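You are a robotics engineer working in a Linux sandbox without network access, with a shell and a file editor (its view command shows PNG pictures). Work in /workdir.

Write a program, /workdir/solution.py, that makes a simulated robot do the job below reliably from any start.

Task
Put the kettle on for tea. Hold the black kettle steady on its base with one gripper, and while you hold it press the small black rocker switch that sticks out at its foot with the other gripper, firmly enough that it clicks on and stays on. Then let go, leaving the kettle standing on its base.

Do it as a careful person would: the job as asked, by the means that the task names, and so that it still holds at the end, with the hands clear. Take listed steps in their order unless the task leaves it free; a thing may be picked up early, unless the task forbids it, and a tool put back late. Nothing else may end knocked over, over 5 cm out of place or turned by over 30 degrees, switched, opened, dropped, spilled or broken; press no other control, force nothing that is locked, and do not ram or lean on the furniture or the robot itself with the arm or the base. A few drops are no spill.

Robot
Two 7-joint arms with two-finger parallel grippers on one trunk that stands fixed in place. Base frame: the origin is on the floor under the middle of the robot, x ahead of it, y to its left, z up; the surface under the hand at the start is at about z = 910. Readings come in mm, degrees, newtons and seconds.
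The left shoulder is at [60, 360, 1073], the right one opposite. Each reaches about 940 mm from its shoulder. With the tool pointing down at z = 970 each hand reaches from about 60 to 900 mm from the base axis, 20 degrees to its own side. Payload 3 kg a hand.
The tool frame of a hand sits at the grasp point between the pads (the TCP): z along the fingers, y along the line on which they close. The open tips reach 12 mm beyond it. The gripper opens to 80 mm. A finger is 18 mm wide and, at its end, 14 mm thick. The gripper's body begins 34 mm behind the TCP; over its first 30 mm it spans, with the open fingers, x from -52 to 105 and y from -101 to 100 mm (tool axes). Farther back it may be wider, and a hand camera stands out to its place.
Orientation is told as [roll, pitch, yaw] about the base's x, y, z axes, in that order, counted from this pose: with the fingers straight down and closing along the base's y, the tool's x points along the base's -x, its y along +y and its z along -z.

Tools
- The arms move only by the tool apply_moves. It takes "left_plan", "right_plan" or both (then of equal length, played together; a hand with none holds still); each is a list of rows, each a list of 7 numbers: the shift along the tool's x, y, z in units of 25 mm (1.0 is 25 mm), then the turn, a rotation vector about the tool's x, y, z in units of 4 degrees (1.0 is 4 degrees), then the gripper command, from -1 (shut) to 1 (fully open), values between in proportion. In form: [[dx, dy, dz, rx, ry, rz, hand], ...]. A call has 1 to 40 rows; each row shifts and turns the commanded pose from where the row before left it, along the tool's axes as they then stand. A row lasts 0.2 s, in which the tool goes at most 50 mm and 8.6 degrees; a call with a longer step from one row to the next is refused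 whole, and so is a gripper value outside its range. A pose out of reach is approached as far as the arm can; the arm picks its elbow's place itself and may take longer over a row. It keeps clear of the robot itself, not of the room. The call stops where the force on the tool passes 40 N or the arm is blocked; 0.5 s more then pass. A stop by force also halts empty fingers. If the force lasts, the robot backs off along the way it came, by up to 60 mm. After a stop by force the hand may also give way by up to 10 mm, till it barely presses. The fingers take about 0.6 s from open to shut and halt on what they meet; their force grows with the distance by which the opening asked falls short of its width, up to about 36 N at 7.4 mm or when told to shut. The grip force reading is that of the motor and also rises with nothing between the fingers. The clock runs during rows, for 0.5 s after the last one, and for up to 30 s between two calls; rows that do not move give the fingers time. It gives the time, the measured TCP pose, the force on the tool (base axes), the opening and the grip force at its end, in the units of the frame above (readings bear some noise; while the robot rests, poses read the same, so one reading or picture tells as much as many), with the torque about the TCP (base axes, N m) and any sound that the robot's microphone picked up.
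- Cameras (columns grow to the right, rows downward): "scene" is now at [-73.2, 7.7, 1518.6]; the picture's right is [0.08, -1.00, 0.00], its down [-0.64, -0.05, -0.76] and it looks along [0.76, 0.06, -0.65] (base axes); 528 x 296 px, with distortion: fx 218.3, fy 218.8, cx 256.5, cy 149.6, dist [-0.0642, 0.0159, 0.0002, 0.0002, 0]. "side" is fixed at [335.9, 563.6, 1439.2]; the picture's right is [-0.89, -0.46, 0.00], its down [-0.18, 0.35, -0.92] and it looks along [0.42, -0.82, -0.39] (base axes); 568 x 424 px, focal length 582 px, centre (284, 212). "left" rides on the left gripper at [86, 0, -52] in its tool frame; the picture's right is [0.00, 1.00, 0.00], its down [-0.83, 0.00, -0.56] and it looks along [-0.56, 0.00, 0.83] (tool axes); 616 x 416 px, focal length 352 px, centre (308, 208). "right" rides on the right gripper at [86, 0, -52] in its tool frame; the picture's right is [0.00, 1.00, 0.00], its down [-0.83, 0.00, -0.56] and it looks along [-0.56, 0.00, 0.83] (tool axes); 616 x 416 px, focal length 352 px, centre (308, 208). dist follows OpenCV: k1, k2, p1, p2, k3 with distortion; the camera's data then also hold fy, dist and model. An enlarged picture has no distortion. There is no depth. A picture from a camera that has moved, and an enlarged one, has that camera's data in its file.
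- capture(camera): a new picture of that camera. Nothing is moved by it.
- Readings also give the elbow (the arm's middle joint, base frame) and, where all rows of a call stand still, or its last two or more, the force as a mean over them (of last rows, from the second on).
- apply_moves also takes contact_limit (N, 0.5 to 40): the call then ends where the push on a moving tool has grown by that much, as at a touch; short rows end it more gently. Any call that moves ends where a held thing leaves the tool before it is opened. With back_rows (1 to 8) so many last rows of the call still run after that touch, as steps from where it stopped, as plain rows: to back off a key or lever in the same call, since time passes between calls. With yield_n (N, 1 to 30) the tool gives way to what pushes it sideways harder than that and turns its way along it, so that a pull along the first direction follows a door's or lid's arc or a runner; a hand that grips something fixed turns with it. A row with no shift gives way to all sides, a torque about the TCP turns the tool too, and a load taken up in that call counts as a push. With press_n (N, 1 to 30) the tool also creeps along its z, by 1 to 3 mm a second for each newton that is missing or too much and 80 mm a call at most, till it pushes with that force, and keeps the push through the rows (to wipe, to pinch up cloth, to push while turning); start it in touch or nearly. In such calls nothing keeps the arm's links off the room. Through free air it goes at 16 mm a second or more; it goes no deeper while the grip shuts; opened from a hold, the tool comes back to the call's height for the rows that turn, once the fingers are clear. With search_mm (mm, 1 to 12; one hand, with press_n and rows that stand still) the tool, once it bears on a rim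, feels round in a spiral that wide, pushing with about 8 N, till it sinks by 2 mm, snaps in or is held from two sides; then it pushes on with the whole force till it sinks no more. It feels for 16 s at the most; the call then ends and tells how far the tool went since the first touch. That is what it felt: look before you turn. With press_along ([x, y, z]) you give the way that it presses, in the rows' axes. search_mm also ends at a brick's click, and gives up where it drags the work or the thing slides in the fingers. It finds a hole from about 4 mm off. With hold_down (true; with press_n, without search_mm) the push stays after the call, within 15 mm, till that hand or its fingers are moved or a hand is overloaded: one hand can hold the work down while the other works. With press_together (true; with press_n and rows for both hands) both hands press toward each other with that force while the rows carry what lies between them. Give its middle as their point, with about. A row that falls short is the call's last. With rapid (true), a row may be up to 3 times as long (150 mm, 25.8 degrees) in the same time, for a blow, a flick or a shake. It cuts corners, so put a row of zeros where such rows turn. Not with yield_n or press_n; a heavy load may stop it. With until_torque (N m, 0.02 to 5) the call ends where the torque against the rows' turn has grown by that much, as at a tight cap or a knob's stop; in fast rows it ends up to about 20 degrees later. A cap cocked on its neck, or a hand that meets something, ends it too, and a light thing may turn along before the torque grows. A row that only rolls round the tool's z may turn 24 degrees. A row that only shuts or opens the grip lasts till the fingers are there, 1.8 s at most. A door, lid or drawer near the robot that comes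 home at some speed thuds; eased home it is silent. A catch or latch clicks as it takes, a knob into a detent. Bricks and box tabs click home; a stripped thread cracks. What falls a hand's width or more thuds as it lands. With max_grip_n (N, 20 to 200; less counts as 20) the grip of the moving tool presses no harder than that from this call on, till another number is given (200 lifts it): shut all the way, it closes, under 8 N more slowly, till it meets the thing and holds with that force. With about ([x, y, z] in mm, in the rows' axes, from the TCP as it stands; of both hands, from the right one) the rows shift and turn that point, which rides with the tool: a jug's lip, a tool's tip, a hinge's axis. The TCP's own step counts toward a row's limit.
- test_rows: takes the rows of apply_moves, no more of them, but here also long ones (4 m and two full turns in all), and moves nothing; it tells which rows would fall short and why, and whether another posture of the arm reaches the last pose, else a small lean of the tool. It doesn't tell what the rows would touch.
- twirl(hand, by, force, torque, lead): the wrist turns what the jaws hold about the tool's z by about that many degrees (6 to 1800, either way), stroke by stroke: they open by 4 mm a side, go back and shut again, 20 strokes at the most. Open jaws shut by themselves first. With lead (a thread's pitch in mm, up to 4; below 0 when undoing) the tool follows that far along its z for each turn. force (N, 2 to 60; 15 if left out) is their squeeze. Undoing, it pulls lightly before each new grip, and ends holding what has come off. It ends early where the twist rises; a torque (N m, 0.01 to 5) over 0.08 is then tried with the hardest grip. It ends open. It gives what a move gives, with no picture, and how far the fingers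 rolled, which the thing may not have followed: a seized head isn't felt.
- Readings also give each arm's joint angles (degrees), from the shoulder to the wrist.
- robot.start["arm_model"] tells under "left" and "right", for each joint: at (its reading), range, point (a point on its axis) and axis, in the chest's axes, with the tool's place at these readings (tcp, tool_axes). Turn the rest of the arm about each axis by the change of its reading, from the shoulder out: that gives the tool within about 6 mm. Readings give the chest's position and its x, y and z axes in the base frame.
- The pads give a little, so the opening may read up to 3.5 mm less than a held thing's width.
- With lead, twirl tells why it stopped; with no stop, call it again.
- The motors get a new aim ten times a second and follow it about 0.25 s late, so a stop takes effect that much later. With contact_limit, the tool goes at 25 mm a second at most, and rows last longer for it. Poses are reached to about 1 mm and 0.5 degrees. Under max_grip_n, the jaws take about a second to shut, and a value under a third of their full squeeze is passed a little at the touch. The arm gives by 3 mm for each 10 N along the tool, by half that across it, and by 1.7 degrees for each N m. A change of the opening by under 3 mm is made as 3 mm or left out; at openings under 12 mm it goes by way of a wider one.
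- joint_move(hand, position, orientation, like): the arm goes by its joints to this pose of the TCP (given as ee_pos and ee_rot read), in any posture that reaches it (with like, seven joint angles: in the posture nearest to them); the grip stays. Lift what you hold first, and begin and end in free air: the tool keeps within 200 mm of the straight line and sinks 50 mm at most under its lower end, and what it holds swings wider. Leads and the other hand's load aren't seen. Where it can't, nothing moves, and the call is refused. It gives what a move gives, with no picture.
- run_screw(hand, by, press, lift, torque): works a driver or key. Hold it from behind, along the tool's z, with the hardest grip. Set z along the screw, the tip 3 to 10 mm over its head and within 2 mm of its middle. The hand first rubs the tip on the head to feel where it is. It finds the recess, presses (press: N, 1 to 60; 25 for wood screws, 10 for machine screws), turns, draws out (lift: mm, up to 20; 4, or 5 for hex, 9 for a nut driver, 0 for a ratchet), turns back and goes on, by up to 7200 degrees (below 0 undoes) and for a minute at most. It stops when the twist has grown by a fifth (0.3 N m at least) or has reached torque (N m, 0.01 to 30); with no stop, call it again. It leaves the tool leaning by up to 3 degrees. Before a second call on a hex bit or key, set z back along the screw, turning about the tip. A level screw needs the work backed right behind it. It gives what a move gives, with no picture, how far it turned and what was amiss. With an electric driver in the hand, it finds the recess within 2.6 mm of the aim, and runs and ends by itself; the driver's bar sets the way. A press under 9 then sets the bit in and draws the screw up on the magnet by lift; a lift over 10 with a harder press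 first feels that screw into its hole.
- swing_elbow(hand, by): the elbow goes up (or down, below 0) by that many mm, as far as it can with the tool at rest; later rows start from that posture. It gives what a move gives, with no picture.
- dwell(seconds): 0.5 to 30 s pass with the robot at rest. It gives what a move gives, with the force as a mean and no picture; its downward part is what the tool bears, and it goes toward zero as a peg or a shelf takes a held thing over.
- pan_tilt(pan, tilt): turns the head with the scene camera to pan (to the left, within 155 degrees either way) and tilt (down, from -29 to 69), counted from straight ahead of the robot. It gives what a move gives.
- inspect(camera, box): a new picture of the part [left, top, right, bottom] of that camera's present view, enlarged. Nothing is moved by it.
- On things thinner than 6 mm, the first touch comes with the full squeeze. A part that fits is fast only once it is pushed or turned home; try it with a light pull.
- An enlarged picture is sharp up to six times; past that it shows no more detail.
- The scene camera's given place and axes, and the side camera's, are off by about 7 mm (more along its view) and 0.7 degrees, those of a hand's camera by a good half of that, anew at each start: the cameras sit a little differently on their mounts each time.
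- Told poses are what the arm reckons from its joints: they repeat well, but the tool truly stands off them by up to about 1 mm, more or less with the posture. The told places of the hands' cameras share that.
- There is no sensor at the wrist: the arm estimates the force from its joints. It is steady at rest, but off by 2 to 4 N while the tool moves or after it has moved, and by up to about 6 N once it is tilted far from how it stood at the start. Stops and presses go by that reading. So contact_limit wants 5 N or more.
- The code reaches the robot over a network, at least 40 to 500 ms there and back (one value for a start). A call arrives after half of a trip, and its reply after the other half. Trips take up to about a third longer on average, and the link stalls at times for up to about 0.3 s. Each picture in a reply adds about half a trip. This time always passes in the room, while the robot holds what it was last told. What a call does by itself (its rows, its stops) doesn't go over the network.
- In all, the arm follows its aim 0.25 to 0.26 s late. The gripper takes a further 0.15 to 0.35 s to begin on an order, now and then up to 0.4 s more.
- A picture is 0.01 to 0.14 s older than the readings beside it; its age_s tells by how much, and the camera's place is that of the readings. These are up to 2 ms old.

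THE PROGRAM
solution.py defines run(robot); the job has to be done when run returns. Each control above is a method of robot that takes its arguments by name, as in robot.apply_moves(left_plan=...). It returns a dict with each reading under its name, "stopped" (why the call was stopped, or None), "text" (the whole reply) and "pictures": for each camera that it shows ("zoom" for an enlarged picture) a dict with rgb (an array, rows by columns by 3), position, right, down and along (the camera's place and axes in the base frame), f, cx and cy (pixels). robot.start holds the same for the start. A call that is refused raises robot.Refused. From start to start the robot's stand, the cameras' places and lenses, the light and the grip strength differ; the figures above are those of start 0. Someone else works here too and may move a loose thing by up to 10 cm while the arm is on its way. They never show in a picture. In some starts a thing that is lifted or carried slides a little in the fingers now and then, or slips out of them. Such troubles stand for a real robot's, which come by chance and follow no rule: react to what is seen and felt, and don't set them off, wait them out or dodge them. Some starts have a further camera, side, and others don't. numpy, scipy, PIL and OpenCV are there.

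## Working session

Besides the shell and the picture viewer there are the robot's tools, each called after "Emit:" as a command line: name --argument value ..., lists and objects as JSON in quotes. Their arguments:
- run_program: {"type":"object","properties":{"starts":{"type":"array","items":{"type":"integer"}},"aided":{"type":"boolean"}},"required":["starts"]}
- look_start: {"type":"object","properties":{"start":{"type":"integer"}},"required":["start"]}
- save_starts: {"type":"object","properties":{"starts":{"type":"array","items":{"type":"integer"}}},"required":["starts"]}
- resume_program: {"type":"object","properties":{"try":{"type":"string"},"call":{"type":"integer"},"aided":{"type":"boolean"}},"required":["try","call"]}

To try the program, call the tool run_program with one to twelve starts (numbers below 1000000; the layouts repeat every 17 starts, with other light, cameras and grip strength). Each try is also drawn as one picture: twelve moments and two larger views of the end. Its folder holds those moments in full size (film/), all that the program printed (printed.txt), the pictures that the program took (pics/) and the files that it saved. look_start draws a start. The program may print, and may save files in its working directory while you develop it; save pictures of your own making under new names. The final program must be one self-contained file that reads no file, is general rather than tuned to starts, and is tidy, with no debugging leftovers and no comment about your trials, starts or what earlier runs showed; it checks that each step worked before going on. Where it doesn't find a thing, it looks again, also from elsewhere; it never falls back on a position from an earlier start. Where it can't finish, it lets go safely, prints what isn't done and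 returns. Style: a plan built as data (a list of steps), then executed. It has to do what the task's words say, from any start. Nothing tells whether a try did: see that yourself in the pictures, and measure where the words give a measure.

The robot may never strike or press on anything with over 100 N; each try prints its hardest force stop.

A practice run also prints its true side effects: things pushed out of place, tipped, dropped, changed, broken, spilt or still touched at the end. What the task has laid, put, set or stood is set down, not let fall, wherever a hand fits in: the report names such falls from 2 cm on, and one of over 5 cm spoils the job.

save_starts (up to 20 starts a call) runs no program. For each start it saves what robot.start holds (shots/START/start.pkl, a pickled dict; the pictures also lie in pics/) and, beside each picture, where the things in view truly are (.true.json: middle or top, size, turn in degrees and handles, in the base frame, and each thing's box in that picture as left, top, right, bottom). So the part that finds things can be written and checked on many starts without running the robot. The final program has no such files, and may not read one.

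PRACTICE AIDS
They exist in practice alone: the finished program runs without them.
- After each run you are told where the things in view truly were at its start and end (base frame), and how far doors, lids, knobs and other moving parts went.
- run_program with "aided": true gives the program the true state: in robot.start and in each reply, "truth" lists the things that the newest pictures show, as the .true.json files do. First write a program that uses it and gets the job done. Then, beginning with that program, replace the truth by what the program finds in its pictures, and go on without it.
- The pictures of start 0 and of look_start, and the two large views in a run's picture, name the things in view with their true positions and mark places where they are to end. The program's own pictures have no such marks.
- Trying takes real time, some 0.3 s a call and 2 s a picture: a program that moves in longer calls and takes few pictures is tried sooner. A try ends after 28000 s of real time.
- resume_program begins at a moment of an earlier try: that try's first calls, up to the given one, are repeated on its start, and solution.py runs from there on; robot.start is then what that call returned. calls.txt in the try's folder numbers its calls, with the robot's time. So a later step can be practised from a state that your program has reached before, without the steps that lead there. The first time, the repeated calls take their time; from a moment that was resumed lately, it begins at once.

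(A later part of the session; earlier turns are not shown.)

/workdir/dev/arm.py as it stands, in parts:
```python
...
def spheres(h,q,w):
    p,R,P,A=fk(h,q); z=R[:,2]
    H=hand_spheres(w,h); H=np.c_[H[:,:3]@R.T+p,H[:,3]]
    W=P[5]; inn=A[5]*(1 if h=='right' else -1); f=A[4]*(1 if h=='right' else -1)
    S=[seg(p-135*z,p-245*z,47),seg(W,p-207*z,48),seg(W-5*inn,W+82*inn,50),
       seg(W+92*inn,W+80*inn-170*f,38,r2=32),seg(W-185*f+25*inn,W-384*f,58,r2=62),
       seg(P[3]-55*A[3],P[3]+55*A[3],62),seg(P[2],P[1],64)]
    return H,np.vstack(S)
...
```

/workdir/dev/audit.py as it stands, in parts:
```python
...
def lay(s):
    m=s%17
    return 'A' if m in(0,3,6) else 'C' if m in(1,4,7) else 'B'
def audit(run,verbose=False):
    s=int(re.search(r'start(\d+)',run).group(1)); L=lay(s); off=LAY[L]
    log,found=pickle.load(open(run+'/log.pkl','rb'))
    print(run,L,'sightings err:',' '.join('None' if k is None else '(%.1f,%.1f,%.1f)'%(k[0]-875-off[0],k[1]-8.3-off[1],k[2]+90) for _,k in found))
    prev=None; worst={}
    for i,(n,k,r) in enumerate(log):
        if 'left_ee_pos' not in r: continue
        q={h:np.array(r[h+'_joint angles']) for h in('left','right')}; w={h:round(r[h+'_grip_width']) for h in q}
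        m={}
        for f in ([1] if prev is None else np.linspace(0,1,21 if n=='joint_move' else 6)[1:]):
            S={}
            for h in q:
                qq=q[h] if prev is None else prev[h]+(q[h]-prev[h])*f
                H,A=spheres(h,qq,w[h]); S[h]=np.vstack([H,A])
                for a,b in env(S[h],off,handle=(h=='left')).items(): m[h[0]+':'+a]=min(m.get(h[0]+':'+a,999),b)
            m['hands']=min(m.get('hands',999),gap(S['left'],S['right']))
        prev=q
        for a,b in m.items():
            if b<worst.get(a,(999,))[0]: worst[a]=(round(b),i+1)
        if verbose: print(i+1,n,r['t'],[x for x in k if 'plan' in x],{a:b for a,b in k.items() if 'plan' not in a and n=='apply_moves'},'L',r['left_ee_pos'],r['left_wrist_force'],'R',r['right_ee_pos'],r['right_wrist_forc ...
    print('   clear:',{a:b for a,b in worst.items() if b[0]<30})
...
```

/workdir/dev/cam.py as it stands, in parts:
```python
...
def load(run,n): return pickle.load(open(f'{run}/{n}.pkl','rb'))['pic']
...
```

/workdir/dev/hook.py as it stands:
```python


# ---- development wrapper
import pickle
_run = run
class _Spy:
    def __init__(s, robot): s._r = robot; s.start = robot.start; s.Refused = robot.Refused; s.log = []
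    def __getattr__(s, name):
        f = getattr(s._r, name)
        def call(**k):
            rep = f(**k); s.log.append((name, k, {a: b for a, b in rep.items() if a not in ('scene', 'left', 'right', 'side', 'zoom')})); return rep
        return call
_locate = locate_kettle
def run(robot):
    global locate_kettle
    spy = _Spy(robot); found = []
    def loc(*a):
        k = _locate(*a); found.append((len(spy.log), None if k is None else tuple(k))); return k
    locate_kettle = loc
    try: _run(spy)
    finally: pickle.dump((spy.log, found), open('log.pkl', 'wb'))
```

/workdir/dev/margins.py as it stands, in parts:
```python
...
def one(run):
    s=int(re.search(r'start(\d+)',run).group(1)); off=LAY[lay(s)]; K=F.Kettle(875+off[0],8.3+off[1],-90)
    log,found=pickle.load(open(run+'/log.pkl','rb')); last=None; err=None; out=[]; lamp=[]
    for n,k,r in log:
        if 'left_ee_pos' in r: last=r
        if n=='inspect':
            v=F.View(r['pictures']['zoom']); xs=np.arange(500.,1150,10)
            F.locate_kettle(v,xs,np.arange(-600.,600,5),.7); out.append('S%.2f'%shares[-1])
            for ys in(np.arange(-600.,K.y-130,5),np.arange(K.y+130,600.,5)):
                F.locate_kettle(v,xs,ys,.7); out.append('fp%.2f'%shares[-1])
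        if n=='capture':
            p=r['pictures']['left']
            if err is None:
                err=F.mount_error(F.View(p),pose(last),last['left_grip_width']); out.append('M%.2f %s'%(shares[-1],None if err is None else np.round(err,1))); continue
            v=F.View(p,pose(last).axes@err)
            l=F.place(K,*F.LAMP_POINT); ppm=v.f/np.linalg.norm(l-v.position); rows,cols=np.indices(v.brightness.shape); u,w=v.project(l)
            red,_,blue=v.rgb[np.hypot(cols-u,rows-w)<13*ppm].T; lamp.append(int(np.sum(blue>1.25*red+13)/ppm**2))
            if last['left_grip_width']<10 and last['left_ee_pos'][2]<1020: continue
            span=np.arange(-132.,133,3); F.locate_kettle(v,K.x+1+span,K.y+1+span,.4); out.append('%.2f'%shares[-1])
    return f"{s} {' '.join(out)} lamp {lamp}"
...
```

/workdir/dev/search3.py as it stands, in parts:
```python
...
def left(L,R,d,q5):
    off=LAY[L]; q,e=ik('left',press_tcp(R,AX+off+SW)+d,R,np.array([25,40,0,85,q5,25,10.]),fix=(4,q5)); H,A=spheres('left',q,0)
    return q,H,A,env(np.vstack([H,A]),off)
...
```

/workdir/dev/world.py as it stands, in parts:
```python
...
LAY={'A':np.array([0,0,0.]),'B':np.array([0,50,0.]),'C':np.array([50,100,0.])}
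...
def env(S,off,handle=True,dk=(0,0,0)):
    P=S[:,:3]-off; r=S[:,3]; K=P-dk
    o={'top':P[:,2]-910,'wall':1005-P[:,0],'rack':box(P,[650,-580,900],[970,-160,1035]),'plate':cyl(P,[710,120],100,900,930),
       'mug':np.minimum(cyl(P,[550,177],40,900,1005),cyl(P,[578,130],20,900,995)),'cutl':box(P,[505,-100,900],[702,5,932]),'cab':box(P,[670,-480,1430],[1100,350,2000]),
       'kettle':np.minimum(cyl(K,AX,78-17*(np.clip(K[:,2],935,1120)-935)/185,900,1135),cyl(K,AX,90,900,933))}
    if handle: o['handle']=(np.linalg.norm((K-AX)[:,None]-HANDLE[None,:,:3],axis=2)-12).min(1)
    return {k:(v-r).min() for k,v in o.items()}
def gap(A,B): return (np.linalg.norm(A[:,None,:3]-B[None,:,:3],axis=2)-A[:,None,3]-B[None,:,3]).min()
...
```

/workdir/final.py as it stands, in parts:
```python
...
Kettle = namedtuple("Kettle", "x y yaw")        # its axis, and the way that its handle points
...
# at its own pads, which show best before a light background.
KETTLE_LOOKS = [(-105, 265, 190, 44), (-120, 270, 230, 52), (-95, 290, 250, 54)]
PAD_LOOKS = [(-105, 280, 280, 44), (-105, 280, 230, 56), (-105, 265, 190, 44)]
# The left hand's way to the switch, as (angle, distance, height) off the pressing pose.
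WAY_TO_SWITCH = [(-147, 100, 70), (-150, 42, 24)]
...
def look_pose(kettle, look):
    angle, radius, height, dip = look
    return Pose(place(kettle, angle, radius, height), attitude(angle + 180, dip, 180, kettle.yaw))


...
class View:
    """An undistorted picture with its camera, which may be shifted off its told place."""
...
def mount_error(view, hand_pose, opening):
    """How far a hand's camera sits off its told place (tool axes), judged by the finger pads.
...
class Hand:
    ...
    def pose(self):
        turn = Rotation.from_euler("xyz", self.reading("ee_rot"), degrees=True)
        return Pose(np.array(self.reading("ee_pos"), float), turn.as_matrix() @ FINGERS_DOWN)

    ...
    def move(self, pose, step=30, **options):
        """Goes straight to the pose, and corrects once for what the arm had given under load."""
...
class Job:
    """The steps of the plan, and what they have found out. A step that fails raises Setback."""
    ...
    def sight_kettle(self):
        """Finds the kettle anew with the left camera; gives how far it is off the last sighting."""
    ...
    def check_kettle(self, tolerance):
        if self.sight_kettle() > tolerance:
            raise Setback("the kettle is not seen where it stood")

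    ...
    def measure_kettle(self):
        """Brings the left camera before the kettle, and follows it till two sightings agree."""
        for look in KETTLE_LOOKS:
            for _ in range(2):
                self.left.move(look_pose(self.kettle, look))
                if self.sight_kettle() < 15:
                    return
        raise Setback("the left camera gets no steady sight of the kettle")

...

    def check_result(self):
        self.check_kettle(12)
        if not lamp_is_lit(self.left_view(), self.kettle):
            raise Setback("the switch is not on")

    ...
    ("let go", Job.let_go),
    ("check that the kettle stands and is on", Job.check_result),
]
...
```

View /workdir/view/a.png

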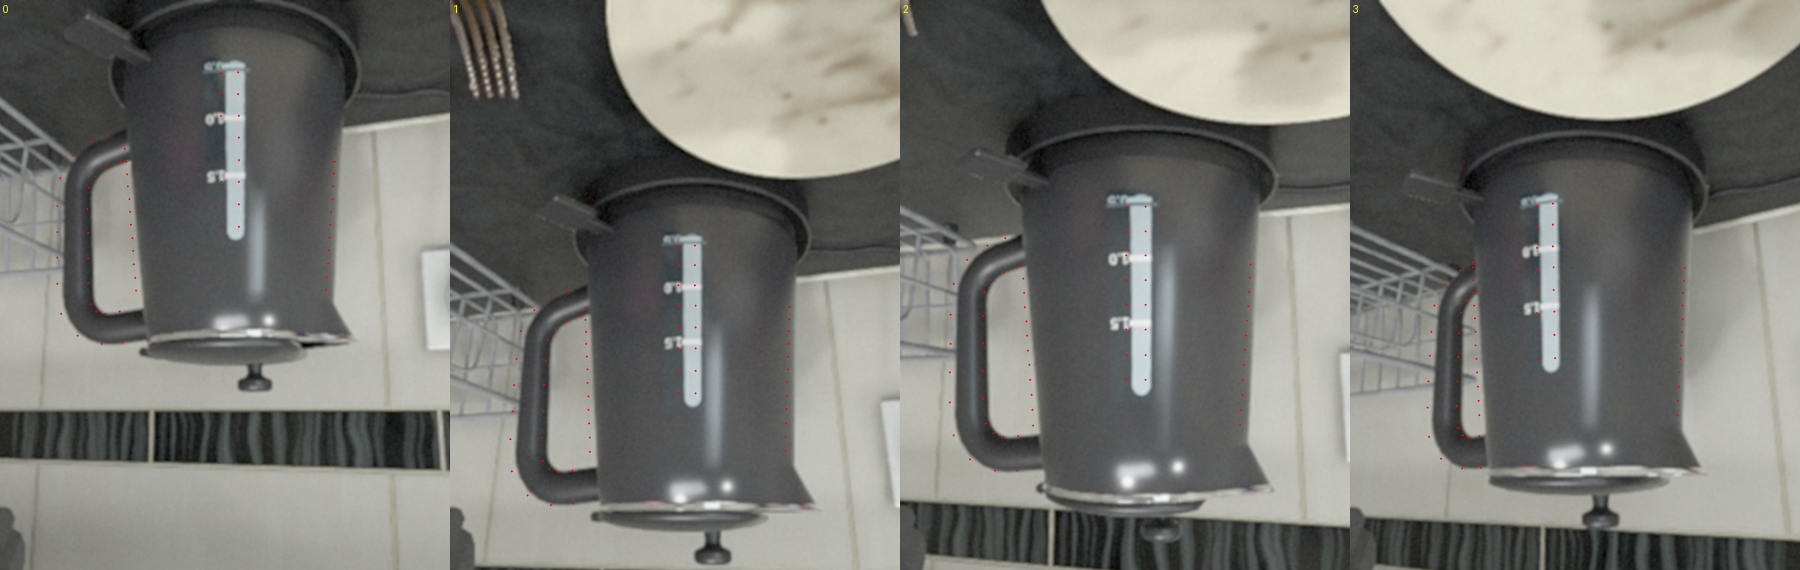

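```bash
cd /workdir && cat > /tmp/j.py <<'E'
import sys,pickle,glob,re; sys.path[:0]=['/workdir/dev']
from audit import *
np.set_printoptions(precision=0,suppress=True,linewidth=170)
for run in sorted(glob.glob('runs/009_*')+glob.glob('runs/010_*')+glob.glob('runs/011_*')):
    s=int(re.search(r'start(\d+)',run).group(1)); off=LAY[lay(s)]
    log,_=pickle.load(open(run+'/log.pkl','rb')); prev=None
    for i,(n,k,r) in enumerate(log):
        if n=='joint_move':
            a=np.array(prev['right_joint angles']); b=np.array(r['right_joint angles']); m={}; P=[]
            for f in np.linspace(0,1,21):
                q=a+(b-a)*f; S=np.vstack(spheres('right',q,80)); P.append(fk('right',q)[0])
                for x,y in env(S,off).items(): m[x]=min(m.get(x,999),y)
            P=np.array(P)
            print(s,lay(s),a,b,'dt %.1f'%(r['t']-prev['t']),'tcp z',P[:,2].min().round(),P[:,2].max().round(),{x:round(y) for x,y in m.items() if y<80})
            if s==0 and i<45: print(r['text'][-300:]); print(P[::2].T)
        if 'left_ee_pos' in r: prev=r
E
python3 /tmp/j.py; ls runs/011_start0/film; grep -n joint_move runs/011_start0/calls.txt
```

```text
20 A [  7. -30.  -1. 130.  -0.  81.   6.] [ -70.   56.   96.  110.  -59.   30. -176.] dt 7.9 tcp z 976.0 1211.0 {'top': 66, 'rack': -30, 'cutl': 72, 'cab': 71}
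21 C [  5. -30.   1. 130.   0.  81.   5.] [ -42.   32.   68.  100.  -21.   17. -192.] dt 7.5 tcp z 1118.0 1210.0 {'rack': 70, 'cab': 74}
22 B [  5. -30.   1. 130.   0.  81.   6.] [ -65.   43.   90.  111.  -47.   21. -177.] dt 6.5 tcp z 1024.0 1211.0 {'rack': -11, 'cab': 73}
23 A [  8. -30.  -2. 130.  -1.  81.   7.] [ -70.   55.   96.  111.  -59.   29. -175.] dt 6.0 tcp z 975.0 1212.0 {'top': 65, 'rack': -31, 'cutl': 72, 'cab': 73}
24 C [  4. -30.   1. 130.   1.  81.   5.] [ -42.   31.   69.  100.  -21.   16. -191.] dt 7.3 tcp z 1118.0 1211.0 {'rack': 71, 'cab': 75}
25 B [  9. -30.  -2. 130.  -1.  81.   7.] [ -65.   46.   91.  110.  -52.   23. -174.] dt 5.9 tcp z 1012.0 1211.0 {'rack': -19, 'cab': 74}
26 B [  4. -30.   1. 130.   1.  81.   5.] [ -64.   44.   90.  110.  -48.   22. -176.] dt 6.3 tcp z 1023.0 1211.0 {'rack': -11, 'cab': 72}
27 B [  9. -30.  -3. 130.  -2.  81.   7.] [ -65.   42.   90.  111.  -47.   21. -176.] dt 6.9 tcp z 1023.0 1211.0 {'rack': -12, 'cab': 74}
35 C [  6. -30.   0. 130.   0.  81.   6.] [ -42.   31.   68.  100.  -20.   17. -192.] dt 7.2 tcp z 1118.0 1212.0 {'rack': 71, 'cab': 74}
0 A [  1. -30.   4. 130.   2.  81.   4.] [ -70.   55.   96.  110.  -59.   29. -176.] dt 6.4 tcp z 982.0 1212.0 {'top': 73, 'rack': -33, 'cab': 72}
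, 0.06, 0.11]
right_grip_width: 80.0
right_grasp_force: 0.1
right_joint angles: [-69.5, 55.3, 96.2, 110.5, -59.1, 29.3, -175.7]
right_elbow: [226.0, -570.0, 1260.1]
chest position: [0.1, 0.0, 1073.0]
chest axes: [[1.0, -0.0001, 0.0], [0.0001, 1.0, 0.0], [0.0, 0.0, 1.0]]
head pan, tilt: [-25.0, 30.0]
[[ 450.  493.  532.  565.  593.  617.  639.  663.  689.  714.  730.]
 [-319. -319. -314. -302. -282. -255. -224. -195. -179. -186. -226.]
 [1201. 1161. 1115. 1068. 1025.  994.  982.  997. 1042. 1116. 1212.]]
0 A [ -70.   54.   96.  110.  -58.   29. -176.] [  4. -30.   2. 130.   1.  81.   5.] dt 5.6 tcp z 983.0 1213.0 {'top': 74, 'rack': -33, 'cab': 71}
0 A [  4. -30.   2. 129.   1.  81.   5.] [ -69.   54.   96.  111.  -58.   29. -175.] dt 6.2 tcp z 984.0 1211.0 {'top': 75, 'rack': -35, 'cab': 72}
1 C [  6. -30.   0. 130.   0.  81.   6.] [ -42.   32.   69.   99.  -22.   18. -192.] dt 6.7 tcp z 1116.0 1211.0 {'rack': 69, 'cab': 71}
1 C [ -44.   36.   72.   98.  -30.   19. -186.] [  4. -30.   2. 129.   1.  81.   5.] dt 5.2 tcp z 1105.0 1213.0 {'rack': 61, 'cab': 71}
1 C [  4. -30.   2. 130.   1.  81.   5.] [ -40.   31.   67.  100.  -21.   16. -191.] dt 6.7 tcp z 1123.0 1212.0 {'rack': 75, 'cab': 74}
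00_0s.png
01_17s.png
02_37s.png
03_47s.png
04_66s.png
05_82s.png
06_100s.png
07_113s.png
08_138s.png
09_157s.png
10_186s.png
11_200s.png
39:39 59.3 s joint_move
81:81 138.5 s joint_move
89:89 153.5 s joint_move
```

```bash
cd /workdir && python3 - <<'E'
s=open('/workdir/dev/audit.py').read().replace("np.linspace(0,1,21 if n=='joint_move' else 6)[1:]","np.linspace(0,1,2 if n=='joint_move' else 6)[1:]")
open('/workdir/dev/audit.py','w').write(s)
E
cat > /tmp/g.py <<'E'
import sys,pickle; sys.path[:0]=['/workdir','/workdir/dev']
from audit import *
import final as F
for run,s in(('runs/009_start20',20),('runs/010_start21',21)):
    off=LAY[lay(s)]; K=F.Kettle(875+off[0],8.3+off[1],-90)
    log,_=pickle.load(open(run+'/log.pkl','rb'))
    r=[r for n,k,r in log if 'max_grip_n' in k][0]
    R=np.vstack(spheres('right',np.array(r['right_joint angles']),56)); q0=np.array(r['left_joint angles'])
    for look in[(-105,265,190,44),(-106,215,182,43),(-107,195,178,42),(-108,175,175,42),(-105,240,230,52),(-95,290,250,54)]:
        p=F.look_pose(K,look); q,e=ik('left',p.position,p.axes,q0); S=np.vstack(spheres('left',q,80))
        print(s,look,round(e,1),'hands',round(gap(S,R)),{a:round(b) for a,b in env(S,off).items() if b<110})
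E
python3 /tmp/g.py
```

```text
20 (-105, 265, 190, 44) 0.0 hands 142 {'top': 99, 'mug': 61}
20 (-106, 215, 182, 43) 0.0 hands 119 {'top': 99, 'mug': 52}
20 (-107, 195, 178, 42) 0.0 hands 115 {'top': 99, 'mug': 46}
20 (-108, 175, 175, 42) 0.0 hands 108 {'top': 99, 'plate': 107, 'mug': 47, 'kettle': 109}
20 (-105, 240, 230, 52) 0.0 hands 132 {'top': 99}
20 (-95, 290, 250, 54) 0.0 hands 120 {'top': 99}
21 (-105, 265, 190, 44) 0.0 hands 111 {'top': 99, 'mug': 61}
21 (-106, 215, 182, 43) 0.0 hands 88 {'top': 99, 'mug': 52}
21 (-107, 195, 178, 42) 0.0 hands 84 {'top': 99, 'mug': 46}
21 (-108, 175, 175, 42) 0.0 hands 82 {'top': 99, 'plate': 107, 'mug': 47, 'kettle': 109}
21 (-105, 240, 230, 52) 0.0 hands 94 {'top': 99}
21 (-95, 290, 250, 54) 0.0 hands 84 {'top': 99}
```

```bash
cd /workdir && python3 - <<'E'
s=open('final.py').read()
def rep(a,b,n=1):
    global s
    assert s.count(a)==n,(a,s.count(a))
    s=s.replace(a,b)
rep('''KETTLE_LOOKS = [(-105, 265, 190, 44), (-120, 270, 230, 52), (-95, 290, 250, 54)]
PAD_LOOKS = [(-105, 280, 280, 44), (-105, 280, 230, 56), (-105, 265, 190, 44)]
''','''FAR_LOOK = (-105, 265, 190, 44)
KETTLE_LOOKS = [(-107, 195, 178, 42), FAR_LOOK, (-120, 270, 230, 52)]
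PAD_LOOKS = [(-105, 280, 280, 44), (-105, 280, 230, 56), FAR_LOOK]
''')
rep('''till two sightings agree."""
        for look in KETTLE_LOOKS:''','''till two sightings agree."""
        self.sight_kettle()
        for look in KETTLE_LOOKS:''')
rep('''    def check_result(self):
        self.check_kettle(12)''','''    def check_result(self):
        self.left.move(look_pose(self.kettle, FAR_LOOK))
        self.check_kettle(12)''')
rep('''    ("check that the kettle stands and is on", Job.check_result),''','''    ("stand clear and check that the kettle is on", Job.check_result),''')
open('final.py','w').write(s)
E
cat final.py dev/hook.py > solution.py
python3 - <<'E'
s=open('/workdir/dev/margins.py').read()
s=s.replace("err=F.mount_error(F.View(p),pose(last),last['left_grip_width']);","err,_=F.mount_error(F.View(p),pose(last),last['left_grip_width']);").replace("Pool(4)","Pool(2)")
open('/workdir/dev/margins.py','w').write(s)
E
```

```text
(no output)
```

Emit:
run_program --starts '[34,38,41,43,1003,5204,77777,400010]'

```text
start 34: the program ran to its end; ended at 76 s after 37 calls; force stops 0; side effects: none; picture: runs/012_start34/film.png
truly, at the start (base frame, mm): kettle middle [875.0, -24.0, 1024.0], turned -90.0 degrees; kettle switch middle [778.0, -48.0, 948.0], turned to 0.0 degrees (shut 0.0, open 14.0); dirty mug middle [560.0, 160.0, 957.0], turned -60.0 degrees; dish cloth middle [567.0, -223.0, 911.0], its own corners [[498.0, -120.0, 913.0], [492.0, -317.0, 911.0], [630.0, -324.0, 911.0], [637.0, -127.0, 911.0]], 100% lying open; dirty dinner plate middle [635.0, 360.0, 922.0], turned -90.0 degrees; dirty spoon middle [605.0, -80.0, 919.0], turned -5.0 degrees; dirty side plate middle [710.0, 120.0, 920.0], turned -90.0 degrees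; kettle lid middle [876.0, 4.0, 1125.0], turned to -0.0 degrees (shut 0.0, open 82.0); dish rack middle [810.0, -370.0, 973.0], turned -90.0 degrees; folded tea towel middle [565.0, -450.0, 918.0], turned -90.0 degrees; dirty mug middle [850.0, 320.0, 957.0], turned -130.0 degrees; dirty fork middle [605.0, -20.0, 921.0], turned -15.0 degrees; kettle base plug middle [988.0, 180.0, 1075.0], turned -90.0 degrees; dirty cereal bowl middle [770.0, 500.0, 944.0], turned -90.0 degrees
truly, at the end (base frame, mm): kettle middle [875.0, -23.0, 1024.0], turned -90.0 degrees; kettle switch middle [780.0, -47.0, 939.0], turned to 14.0 degrees (shut 0.0, open 14.0); dirty mug middle [560.0, 160.0, 957.0], turned -60.0 degrees; dirty side plate middle [710.0, 120.0, 920.0], turned -90.0 degrees; dirty fork middle [605.0, -20.0, 921.0], turned -15.0 degrees; dirty spoon middle [605.0, -80.0, 919.0], turned -5.0 degrees; kettle lid middle [876.0, 5.0, 1125.0], turned to -0.0 degrees (shut 0.0, open 82.0); dish rack middle [810.0, -370.0, 973.0], turned -90.0 degrees; kettle base middle [875.0, 8.0, 921.0], turned -90.0 degrees; dirty dinner plate middle [635.0, 360.0, 922.0], turned -90.0 degrees; dish cloth middle [567.0, -223.0, 911.0], its own corners [[498.0, -120.0, 913.0], [492.0, -317.0, 911.0], [630.0, -324.0, 911.0], [637.0, -127.0, 911.0]], 100% lying open; kettle base plug middle [988.0, 180.0, 1075.0], turned -90.0 degrees; dirty mug middle [850.0, 320.0, 957.0], turned -130.0 degrees; kettle base cord middle [961.0, 132.0, 943.0]; folded tea towel middle [565.0, -450.0, 918.0], turned -90.0 degrees
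truly, parts that move: kettle switch turns from 0 (shut) to 14 (open) degrees: 0 at the start, 0 to 14 on the way, 14 at the end; kettle lid turns from 0 (shut) to 82 (open) degrees: -0 at the start, -0 to -0 on the way, -0 at the end
The kettle is on and stands on its base.

start 38: the program ran to its end; ended at 66 s after 37 calls; force stops 0; side effects: none; picture: runs/012_start38/film.png
truly, at the start (base frame, mm): kettle middle [925.0, 76.0, 1024.0], turned -90.0 degrees; kettle switch middle [828.0, 52.0, 948.0], turned to 0.0 degrees (shut 0.0, open 14.0); dirty mug middle [610.0, 260.0, 957.0], turned -60.0 degrees; dish cloth middle [617.0, -123.0, 911.0], its own corners [[548.0, -20.0, 913.0], [542.0, -217.0, 911.0], [680.0, -224.0, 911.0], [687.0, -27.0, 911.0]], 100% lying open; folded tea towel middle [615.0, -350.0, 918.0], turned -90.0 degrees; dirty dinner plate middle [685.0, 460.0, 922.0], turned -90.0 degrees; dish rack middle [860.0, -270.0, 973.0], turned -90.0 degrees; dirty side plate middle [760.0, 220.0, 920.0], turned -90.0 degrees; dirty spoon middle [655.0, 20.0, 919.0], turned -5.0 degrees; dirty fork middle [655.0, 80.0, 921.0], turned -15.0 degrees; kettle lid middle [926.0, 104.0, 1125.0], turned to -0.0 degrees (shut 0.0, open 82.0)
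truly, at the end (base frame, mm): kettle middle [926.0, 77.0, 1024.0], turned -90.0 degrees; kettle switch middle [830.0, 53.0, 939.0], turned to 14.0 degrees (shut 0.0, open 14.0); dirty mug middle [610.0, 260.0, 957.0], turned -60.0 degrees; dirty side plate middle [760.0, 220.0, 920.0], turned -90.0 degrees; dirty fork middle [655.0, 80.0, 921.0], turned -15.0 degrees; dirty spoon middle [655.0, 20.0, 919.0], turned -5.0 degrees; kettle lid middle [926.0, 105.0, 1125.0], turned to -0.0 degrees (shut 0.0, open 82.0); dish rack middle [860.0, -270.0, 973.0], turned -90.0 degrees; kettle base middle [925.0, 108.0, 921.0], turned -90.0 degrees; dirty dinner plate middle [685.0, 460.0, 922.0], turned -90.0 degrees; dish cloth middle [617.0, -123.0, 911.0], its own corners [[548.0, -20.0, 913.0], [542.0, -217.0, 911.0], [680.0, -224.0, 911.0], [687.0, -27.0, 911.0]], 100% lying open; kettle base plug middle [1038.0, 280.0, 1075.0], turned -90.0 degrees; dirty mug middle [900.0, 420.0, 957.0], turned -130.0 degrees; kettle base cord middle [1011.0, 232.0, 943.0]; folded tea towel middle [615.0, -350.0, 918.0], turned -90.0 degrees
truly, parts that move: kettle switch turns from 0 (shut) to 14 (open) degrees: 0 at the start, 0 to 14 on the way, 14 at the end; kettle lid turns from 0 (shut) to 82 (open) degrees: -0 at the start, -0 to -0 on the way, -0 at the end
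The kettle is on and stands on its base.

start 41: the program ran to its end; ended at 76 s after 42 calls; force stops 0; side effects: none; picture: runs/012_start41/film.png
truly, at the start (base frame, mm): kettle middle [925.0, 76.0, 1024.0], turned -90.0 degrees; kettle switch middle [828.0, 52.0, 948.0], turned to 0.0 degrees (shut 0.0, open 14.0); dirty mug middle [610.0, 260.0, 957.0], turned -60.0 degrees; dish cloth middle [617.0, -123.0, 911.0], its own corners [[548.0, -20.0, 913.0], [542.0, -217.0, 911.0], [680.0, -224.0, 911.0], [687.0, -27.0, 911.0]], 100% lying open; dirty side plate middle [760.0, 220.0, 920.0], turned -90.0 degrees; dirty fork middle [655.0, 80.0, 921.0], turned -15.0 degrees; dirty dinner plate middle [685.0, 460.0, 922.0], turned -90.0 degrees; folded tea towel middle [615.0, -350.0, 918.0], turned -90.0 degrees; dirty spoon middle [655.0, 20.0, 919.0], turned -5.0 degrees; kettle lid middle [926.0, 104.0, 1125.0], turned to -0.0 degrees (shut 0.0, open 82.0)
truly, at the end (base frame, mm): kettle middle [926.0, 76.0, 1024.0], turned -90.0 degrees; kettle switch middle [830.0, 52.0, 939.0], turned to 14.0 degrees (shut 0.0, open 14.0); dirty mug middle [610.0, 260.0, 957.0], turned -60.0 degrees; dirty fork middle [655.0, 80.0, 921.0], turned -15.0 degrees; dirty side plate middle [760.0, 220.0, 920.0], turned -90.0 degrees; dirty spoon middle [655.0, 20.0, 919.0], turned -5.0 degrees; kettle lid middle [926.0, 104.0, 1125.0], turned to -0.0 degrees (shut 0.0, open 82.0); dish rack middle [860.0, -270.0, 973.0], turned -90.0 degrees; kettle base middle [925.0, 108.0, 921.0], turned -90.0 degrees; dirty dinner plate middle [685.0, 460.0, 922.0], turned -90.0 degrees; dish cloth middle [617.0, -123.0, 911.0], its own corners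 [[548.0, -20.0, 913.0], [542.0, -217.0, 911.0], [680.0, -224.0, 911.0], [687.0, -27.0, 911.0]], 100% lying open; kettle base plug middle [1038.0, 280.0, 1075.0], turned -90.0 degrees; dirty mug middle [900.0, 420.0, 957.0], turned -130.0 degrees; kettle base cord middle [1011.0, 232.0, 943.0]; folded tea towel middle [615.0, -350.0, 918.0], turned -90.0 degrees
truly, parts that move: kettle switch turns from 0 (shut) to 14 (open) degrees: 0 at the start, 0 to 14 on the way, 14 at the end; kettle lid turns from 0 (shut) to 82 (open) degrees: -0 at the start, -0 to -0 on the way, -0 at the end
The kettle is on and stands on its base.

start 43: the program ran to its end; ended at 283 s after 152 calls; force stops 0; side effects: none; picture: runs/012_start43/film.png
truly, at the start (base frame, mm): kettle middle [875.0, 26.0, 1024.0], turned -90.0 degrees; kettle switch middle [778.0, 2.0, 948.0], turned to 0.0 degrees (shut 0.0, open 14.0); dirty mug middle [560.0, 210.0, 957.0], turned -60.0 degrees; dish cloth middle [567.0, -173.0, 911.0], its own corners [[498.0, -70.0, 913.0], [492.0, -267.0, 911.0], [630.0, -274.0, 911.0], [637.0, -77.0, 911.0]], 100% lying open; folded tea towel middle [565.0, -400.0, 918.0], turned -90.0 degrees; dirty fork middle [605.0, 30.0, 921.0], turned -15.0 degrees; dirty side plate middle [710.0, 170.0, 920.0], turned -90.0 degrees
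truly, at the end (base frame, mm): kettle middle [874.0, 33.0, 1024.0], turned -92.0 degrees; kettle switch middle [777.0, 11.0, 948.0], turned to 0.0 degrees (shut 0.0, open 14.0); dirty mug middle [560.0, 210.0, 957.0], turned -60.0 degrees; dirty side plate middle [710.0, 170.0, 920.0], turned -90.0 degrees; dirty fork middle [605.0, 30.0, 921.0], turned -15.0 degrees; dirty spoon middle [605.0, -30.0, 919.0], turned -5.0 degrees; kettle lid middle [876.0, 61.0, 1125.0], turned to -0.0 degrees (shut 0.0, open 82.0); dish rack middle [810.0, -320.0, 973.0], turned -90.0 degrees; kettle base middle [875.0, 59.0, 921.0], turned -90.0 degrees; dirty dinner plate middle [635.0, 410.0, 922.0], turned -90.0 degrees; dish cloth middle [567.0, -173.0, 911.0], its own corners [[498.0, -70.0, 913.0], [492.0, -267.0, 911.0], [630.0, -274.0, 911.0], [637.0, -77.0, 911.0]], 100% lying open; dirty mug middle [850.0, 370.0, 957.0], turned -130.0 degrees; kettle base plug middle [988.0, 230.0, 1075.0], turned -90.0 degrees; kettle base cord middle [961.0, 182.0, 943.0]; folded tea towel middle [565.0, -400.0, 918.0], turned -90.0 degrees
truly, parts that move: kettle switch turns from 0 (shut) to 14 (open) degrees: 0 at the start, 0 to 14 on the way, 0 at the end; kettle lid turns from 0 (shut) to 82 (open) degrees: -0 at the start, -0 to -0 on the way, -0 at the end
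Could not stand clear and check that the kettle is on: the switch is not on.
Could not stand clear and check that the kettle is on: the switch is not on.
Could not stand clear and check that the kettle is on: the switch is not on.
Could not stand clear and check that the kettle is on: the switch is not on.
Not done: stand clear and check that the kettle is on.

start 1003: the program ran to its end; ended at 67 s after 37 calls; force stops 0; side effects: none; picture: runs/012_start1003/film.png
truly, at the start (base frame, mm): kettle middle [875.0, -24.0, 1024.0], turned -90.0 degrees; kettle switch middle [778.0, -48.0, 948.0], turned to 0.0 degrees (shut 0.0, open 14.0); dirty mug middle [560.0, 160.0, 957.0], turned -60.0 degrees; dirty side plate middle [710.0, 120.0, 920.0], turned -90.0 degrees; kettle lid middle [876.0, 4.0, 1125.0], turned to -0.0 degrees (shut 0.0, open 82.0); dirty dinner plate middle [635.0, 360.0, 922.0], turned -90.0 degrees; dish cloth middle [567.0, -223.0, 911.0], its own corners [[498.0, -120.0, 913.0], [492.0, -317.0, 911.0], [630.0, -324.0, 911.0], [637.0, -127.0, 911.0]], 100% lying open; dirty fork middle [605.0, -20.0, 921.0], turned -15.0 degrees; dirty spoon middle [605.0, -80.0, 919.0], turned -5.0 degrees; dirty mug middle [850.0, 320.0, 957.0], turned -130.0 degrees; kettle base plug middle [988.0, 180.0, 1075.0], turned -90.0 degrees; folded tea towel middle [565.0, -450.0, 918.0], turned -90.0 degrees; dish rack middle [810.0, -370.0, 973.0], turned -90.0 degrees
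truly, at the end (base frame, mm): kettle middle [875.0, -24.0, 1024.0], turned -90.0 degrees; kettle switch middle [780.0, -47.0, 939.0], turned to 14.0 degrees (shut 0.0, open 14.0); dirty mug middle [560.0, 160.0, 957.0], turned -60.0 degrees; dirty side plate middle [710.0, 120.0, 920.0], turned -90.0 degrees; dirty fork middle [605.0, -20.0, 921.0], turned -15.0 degrees; dirty spoon middle [605.0, -80.0, 919.0], turned -5.0 degrees; kettle lid middle [876.0, 4.0, 1125.0], turned to -0.0 degrees (shut 0.0, open 82.0); dish rack middle [810.0, -370.0, 973.0], turned -90.0 degrees; kettle base middle [875.0, 8.0, 921.0], turned -90.0 degrees; dirty dinner plate middle [635.0, 360.0, 922.0], turned -90.0 degrees; dish cloth middle [567.0, -223.0, 911.0], its own corners [[498.0, -120.0, 913.0], [492.0, -317.0, 911.0], [630.0, -324.0, 911.0], [637.0, -127.0, 911.0]], 100% lying open; kettle base plug middle [988.0, 180.0, 1075.0], turned -90.0 degrees; dirty mug middle [850.0, 320.0, 957.0], turned -130.0 degrees; kettle base cord middle [961.0, 132.0, 943.0]; folded tea towel middle [565.0, -450.0, 918.0], turned -90.0 degrees
truly, parts that move: kettle switch turns from 0 (shut) to 14 (open) degrees: 0 at the start, 0 to 14 on the way, 14 at the end; kettle lid turns from 0 (shut) to 82 (open) degrees: -0 at the start, -0 to -0 on the way, -0 at the end
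The kettle is on and stands on its base.

start 5204: the program ran to its end; ended at 64 s after 37 calls; force stops 0; side effects: none; picture: runs/012_start5204/film.png
truly, at the start (base frame, mm): kettle middle [875.0, 26.0, 1024.0], turned -90.0 degrees; kettle switch middle [778.0, 2.0, 948.0], turned to 0.0 degrees (shut 0.0, open 14.0); dirty mug middle [560.0, 210.0, 957.0], turned -60.0 degrees; dish cloth middle [567.0, -173.0, 911.0], its own corners [[498.0, -70.0, 913.0], [492.0, -267.0, 911.0], [630.0, -274.0, 911.0], [637.0, -77.0, 911.0]], 100% lying open; folded tea towel middle [565.0, -400.0, 918.0], turned -90.0 degrees; dirty spoon middle [605.0, -30.0, 919.0], turned -5.0 degrees; dish rack middle [810.0, -320.0, 973.0], turned -90.0 degrees; kettle lid middle [876.0, 54.0, 1125.0], turned to -0.0 degrees (shut 0.0, open 82.0); dirty side plate middle [710.0, 170.0, 920.0], turned -90.0 degrees; dirty fork middle [605.0, 30.0, 921.0], turned -15.0 degrees; dirty dinner plate middle [635.0, 410.0, 922.0], turned -90.0 degrees
truly, at the end (base frame, mm): kettle middle [875.0, 26.0, 1024.0], turned -90.0 degrees; kettle switch middle [780.0, 2.0, 939.0], turned to 14.0 degrees (shut 0.0, open 14.0); dirty mug middle [560.0, 210.0, 957.0], turned -60.0 degrees; dirty fork middle [605.0, 30.0, 921.0], turned -15.0 degrees; dirty side plate middle [710.0, 170.0, 920.0], turned -90.0 degrees; dirty spoon middle [605.0, -30.0, 919.0], turned -5.0 degrees; kettle lid middle [876.0, 54.0, 1125.0], turned to -0.0 degrees (shut 0.0, open 82.0); dish rack middle [810.0, -320.0, 973.0], turned -90.0 degrees; kettle base middle [875.0, 58.0, 921.0], turned -90.0 degrees; dirty dinner plate middle [635.0, 410.0, 922.0], turned -90.0 degrees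; dish cloth middle [567.0, -173.0, 911.0], its own corners [[498.0, -70.0, 913.0], [492.0, -267.0, 911.0], [630.0, -274.0, 911.0], [637.0, -77.0, 911.0]], 100% lying open; kettle base plug middle [988.0, 230.0, 1075.0], turned -90.0 degrees; dirty mug middle [850.0, 370.0, 957.0], turned -130.0 degrees; kettle base cord middle [961.0, 182.0, 943.0]; folded tea towel middle [565.0, -400.0, 918.0], turned -90.0 degrees
truly, parts that move: kettle switch turns from 0 (shut) to 14 (open) degrees: 0 at the start, 0 to 14 on the way, 14 at the end; kettle lid turns from 0 (shut) to 82 (open) degrees: -0 at the start, -0 to -0 on the way, -0 at the end
The kettle is on and stands on its base.

start 77777: the program ran to its end; ended at 64 s after 37 calls; force stops 0; side effects: none; picture: runs/012_start77777/film.png
truly, at the start (base frame, mm): kettle middle [875.0, 26.0, 1024.0], turned -90.0 degrees; kettle switch middle [778.0, 2.0, 948.0], turned to 0.0 degrees (shut 0.0, open 14.0); dirty mug middle [560.0, 210.0, 957.0], turned -60.0 degrees; dish cloth middle [567.0, -173.0, 911.0], its own corners [[498.0, -70.0, 913.0], [492.0, -267.0, 911.0], [630.0, -274.0, 911.0], [637.0, -77.0, 911.0]], 100% lying open; folded tea towel middle [565.0, -400.0, 918.0], turned -90.0 degrees; dirty fork middle [605.0, 30.0, 921.0], turned -15.0 degrees; dirty side plate middle [710.0, 170.0, 920.0], turned -90.0 degrees; dirty spoon middle [605.0, -30.0, 919.0], turned -5.0 degrees; dirty dinner plate middle [635.0, 410.0, 922.0], turned -90.0 degrees; kettle lid middle [876.0, 54.0, 1125.0], turned to -0.0 degrees (shut 0.0, open 82.0); dish rack middle [810.0, -320.0, 973.0], turned -90.0 degrees
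truly, at the end (base frame, mm): kettle middle [875.0, 27.0, 1024.0], turned -90.0 degrees; kettle switch middle [780.0, 3.0, 939.0], turned to 14.0 degrees (shut 0.0, open 14.0); dirty mug middle [560.0, 210.0, 957.0], turned -60.0 degrees; dirty side plate middle [710.0, 170.0, 920.0], turned -90.0 degrees; dirty fork middle [605.0, 30.0, 921.0], turned -15.0 degrees; dirty spoon middle [605.0, -30.0, 919.0], turned -5.0 degrees; kettle lid middle [876.0, 55.0, 1125.0], turned to -0.0 degrees (shut 0.0, open 82.0); dish rack middle [810.0, -320.0, 973.0], turned -90.0 degrees; kettle base middle [875.0, 58.0, 921.0], turned -90.0 degrees; dirty dinner plate middle [635.0, 410.0, 922.0], turned -90.0 degrees; dish cloth middle [567.0, -173.0, 911.0], its own corners [[498.0, -70.0, 913.0], [492.0, -267.0, 911.0], [630.0, -274.0, 911.0], [637.0, -77.0, 911.0]], 100% lying open; kettle base plug middle [988.0, 230.0, 1075.0], turned -90.0 degrees; dirty mug middle [850.0, 370.0, 957.0], turned -130.0 degrees; kettle base cord middle [961.0, 182.0, 943.0]; folded tea towel middle [565.0, -400.0, 918.0], turned -90.0 degrees
truly, parts that move: kettle switch turns from 0 (shut) to 14 (open) degrees: 0 at the start, 0 to 14 on the way, 14 at the end; kettle lid turns from 0 (shut) to 82 (open) degrees: -0 at the start, -0 to -0 on the way, -0 at the end
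The kettle is on and stands on its base.

start 400010: the program ran to its end; ended at 76 s after 37 calls; force stops 0; side effects: none; picture: runs/012_start400010/film.png
truly, at the start (base frame, mm): kettle middle [875.0, -24.0, 1024.0], turned -90.0 degrees; kettle switch middle [778.0, -48.0, 948.0], turned to 0.0 degrees (shut 0.0, open 14.0); dirty mug middle [560.0, 160.0, 957.0], turned -60.0 degrees; dirty dinner plate middle [635.0, 360.0, 922.0], turned -90.0 degrees; dirty side plate middle [710.0, 120.0, 920.0], turned -90.0 degrees; dirty mug middle [850.0, 320.0, 957.0], turned -130.0 degrees; kettle lid middle [876.0, 4.0, 1125.0], turned to -0.0 degrees (shut 0.0, open 82.0); dish cloth middle [567.0, -223.0, 911.0], its own corners [[498.0, -120.0, 913.0], [492.0, -317.0, 911.0], [630.0, -324.0, 911.0], [637.0, -127.0, 911.0]], 100% lying open; dirty fork middle [605.0, -20.0, 921.0], turned -15.0 degrees; kettle base plug middle [988.0, 180.0, 1075.0], turned -90.0 degrees; dirty cereal bowl middle [770.0, 500.0, 944.0], turned -90.0 degrees; dirty spoon middle [605.0, -80.0, 919.0], turned -5.0 degrees; dish rack middle [810.0, -370.0, 973.0], turned -90.0 degrees; folded tea towel middle [565.0, -450.0, 918.0], turned -90.0 degrees; dishwasher tablet middle [892.0, 440.0, 921.0], turned -1.0 degrees; kettle base cord middle [961.0, 132.0, 943.0]
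truly, at the end (base frame, mm): kettle middle [875.0, -22.0, 1024.0], turned -91.0 degrees; kettle switch middle [779.0, -44.0, 939.0], turned to 14.0 degrees (shut 0.0, open 14.0); dirty mug middle [560.0, 160.0, 957.0], turned -60.0 degrees; dirty side plate middle [710.0, 120.0, 920.0], turned -90.0 degrees; dirty fork middle [605.0, -20.0, 921.0], turned -15.0 degrees; dirty spoon middle [605.0, -80.0, 919.0], turned -5.0 degrees; kettle lid middle [876.0, 6.0, 1125.0], turned to -0.0 degrees (shut 0.0, open 82.0); dish rack middle [810.0, -370.0, 973.0], turned -90.0 degrees; kettle base middle [875.0, 8.0, 921.0], turned -90.0 degrees; dirty dinner plate middle [635.0, 360.0, 922.0], turned -90.0 degrees; dish cloth middle [567.0, -223.0, 911.0], its own corners [[498.0, -120.0, 913.0], [492.0, -317.0, 911.0], [630.0, -324.0, 911.0], [637.0, -127.0, 911.0]], 100% lying open; dirty mug middle [850.0, 320.0, 957.0], turned -130.0 degrees; kettle base plug middle [988.0, 180.0, 1075.0], turned -90.0 degrees; kettle base cord middle [961.0, 132.0, 943.0]; folded tea towel middle [565.0, -450.0, 918.0], turned -90.0 degrees
truly, parts that move: kettle switch turns from 0 (shut) to 14 (open) degrees: 0 at the start, 0 to 14 on the way, 14 at the end; kettle lid turns from 0 (shut) to 82 (open) degrees: -0 at the start, -0 to -0 on the way, -0 at the end
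The kettle is on and stands on its base.
```

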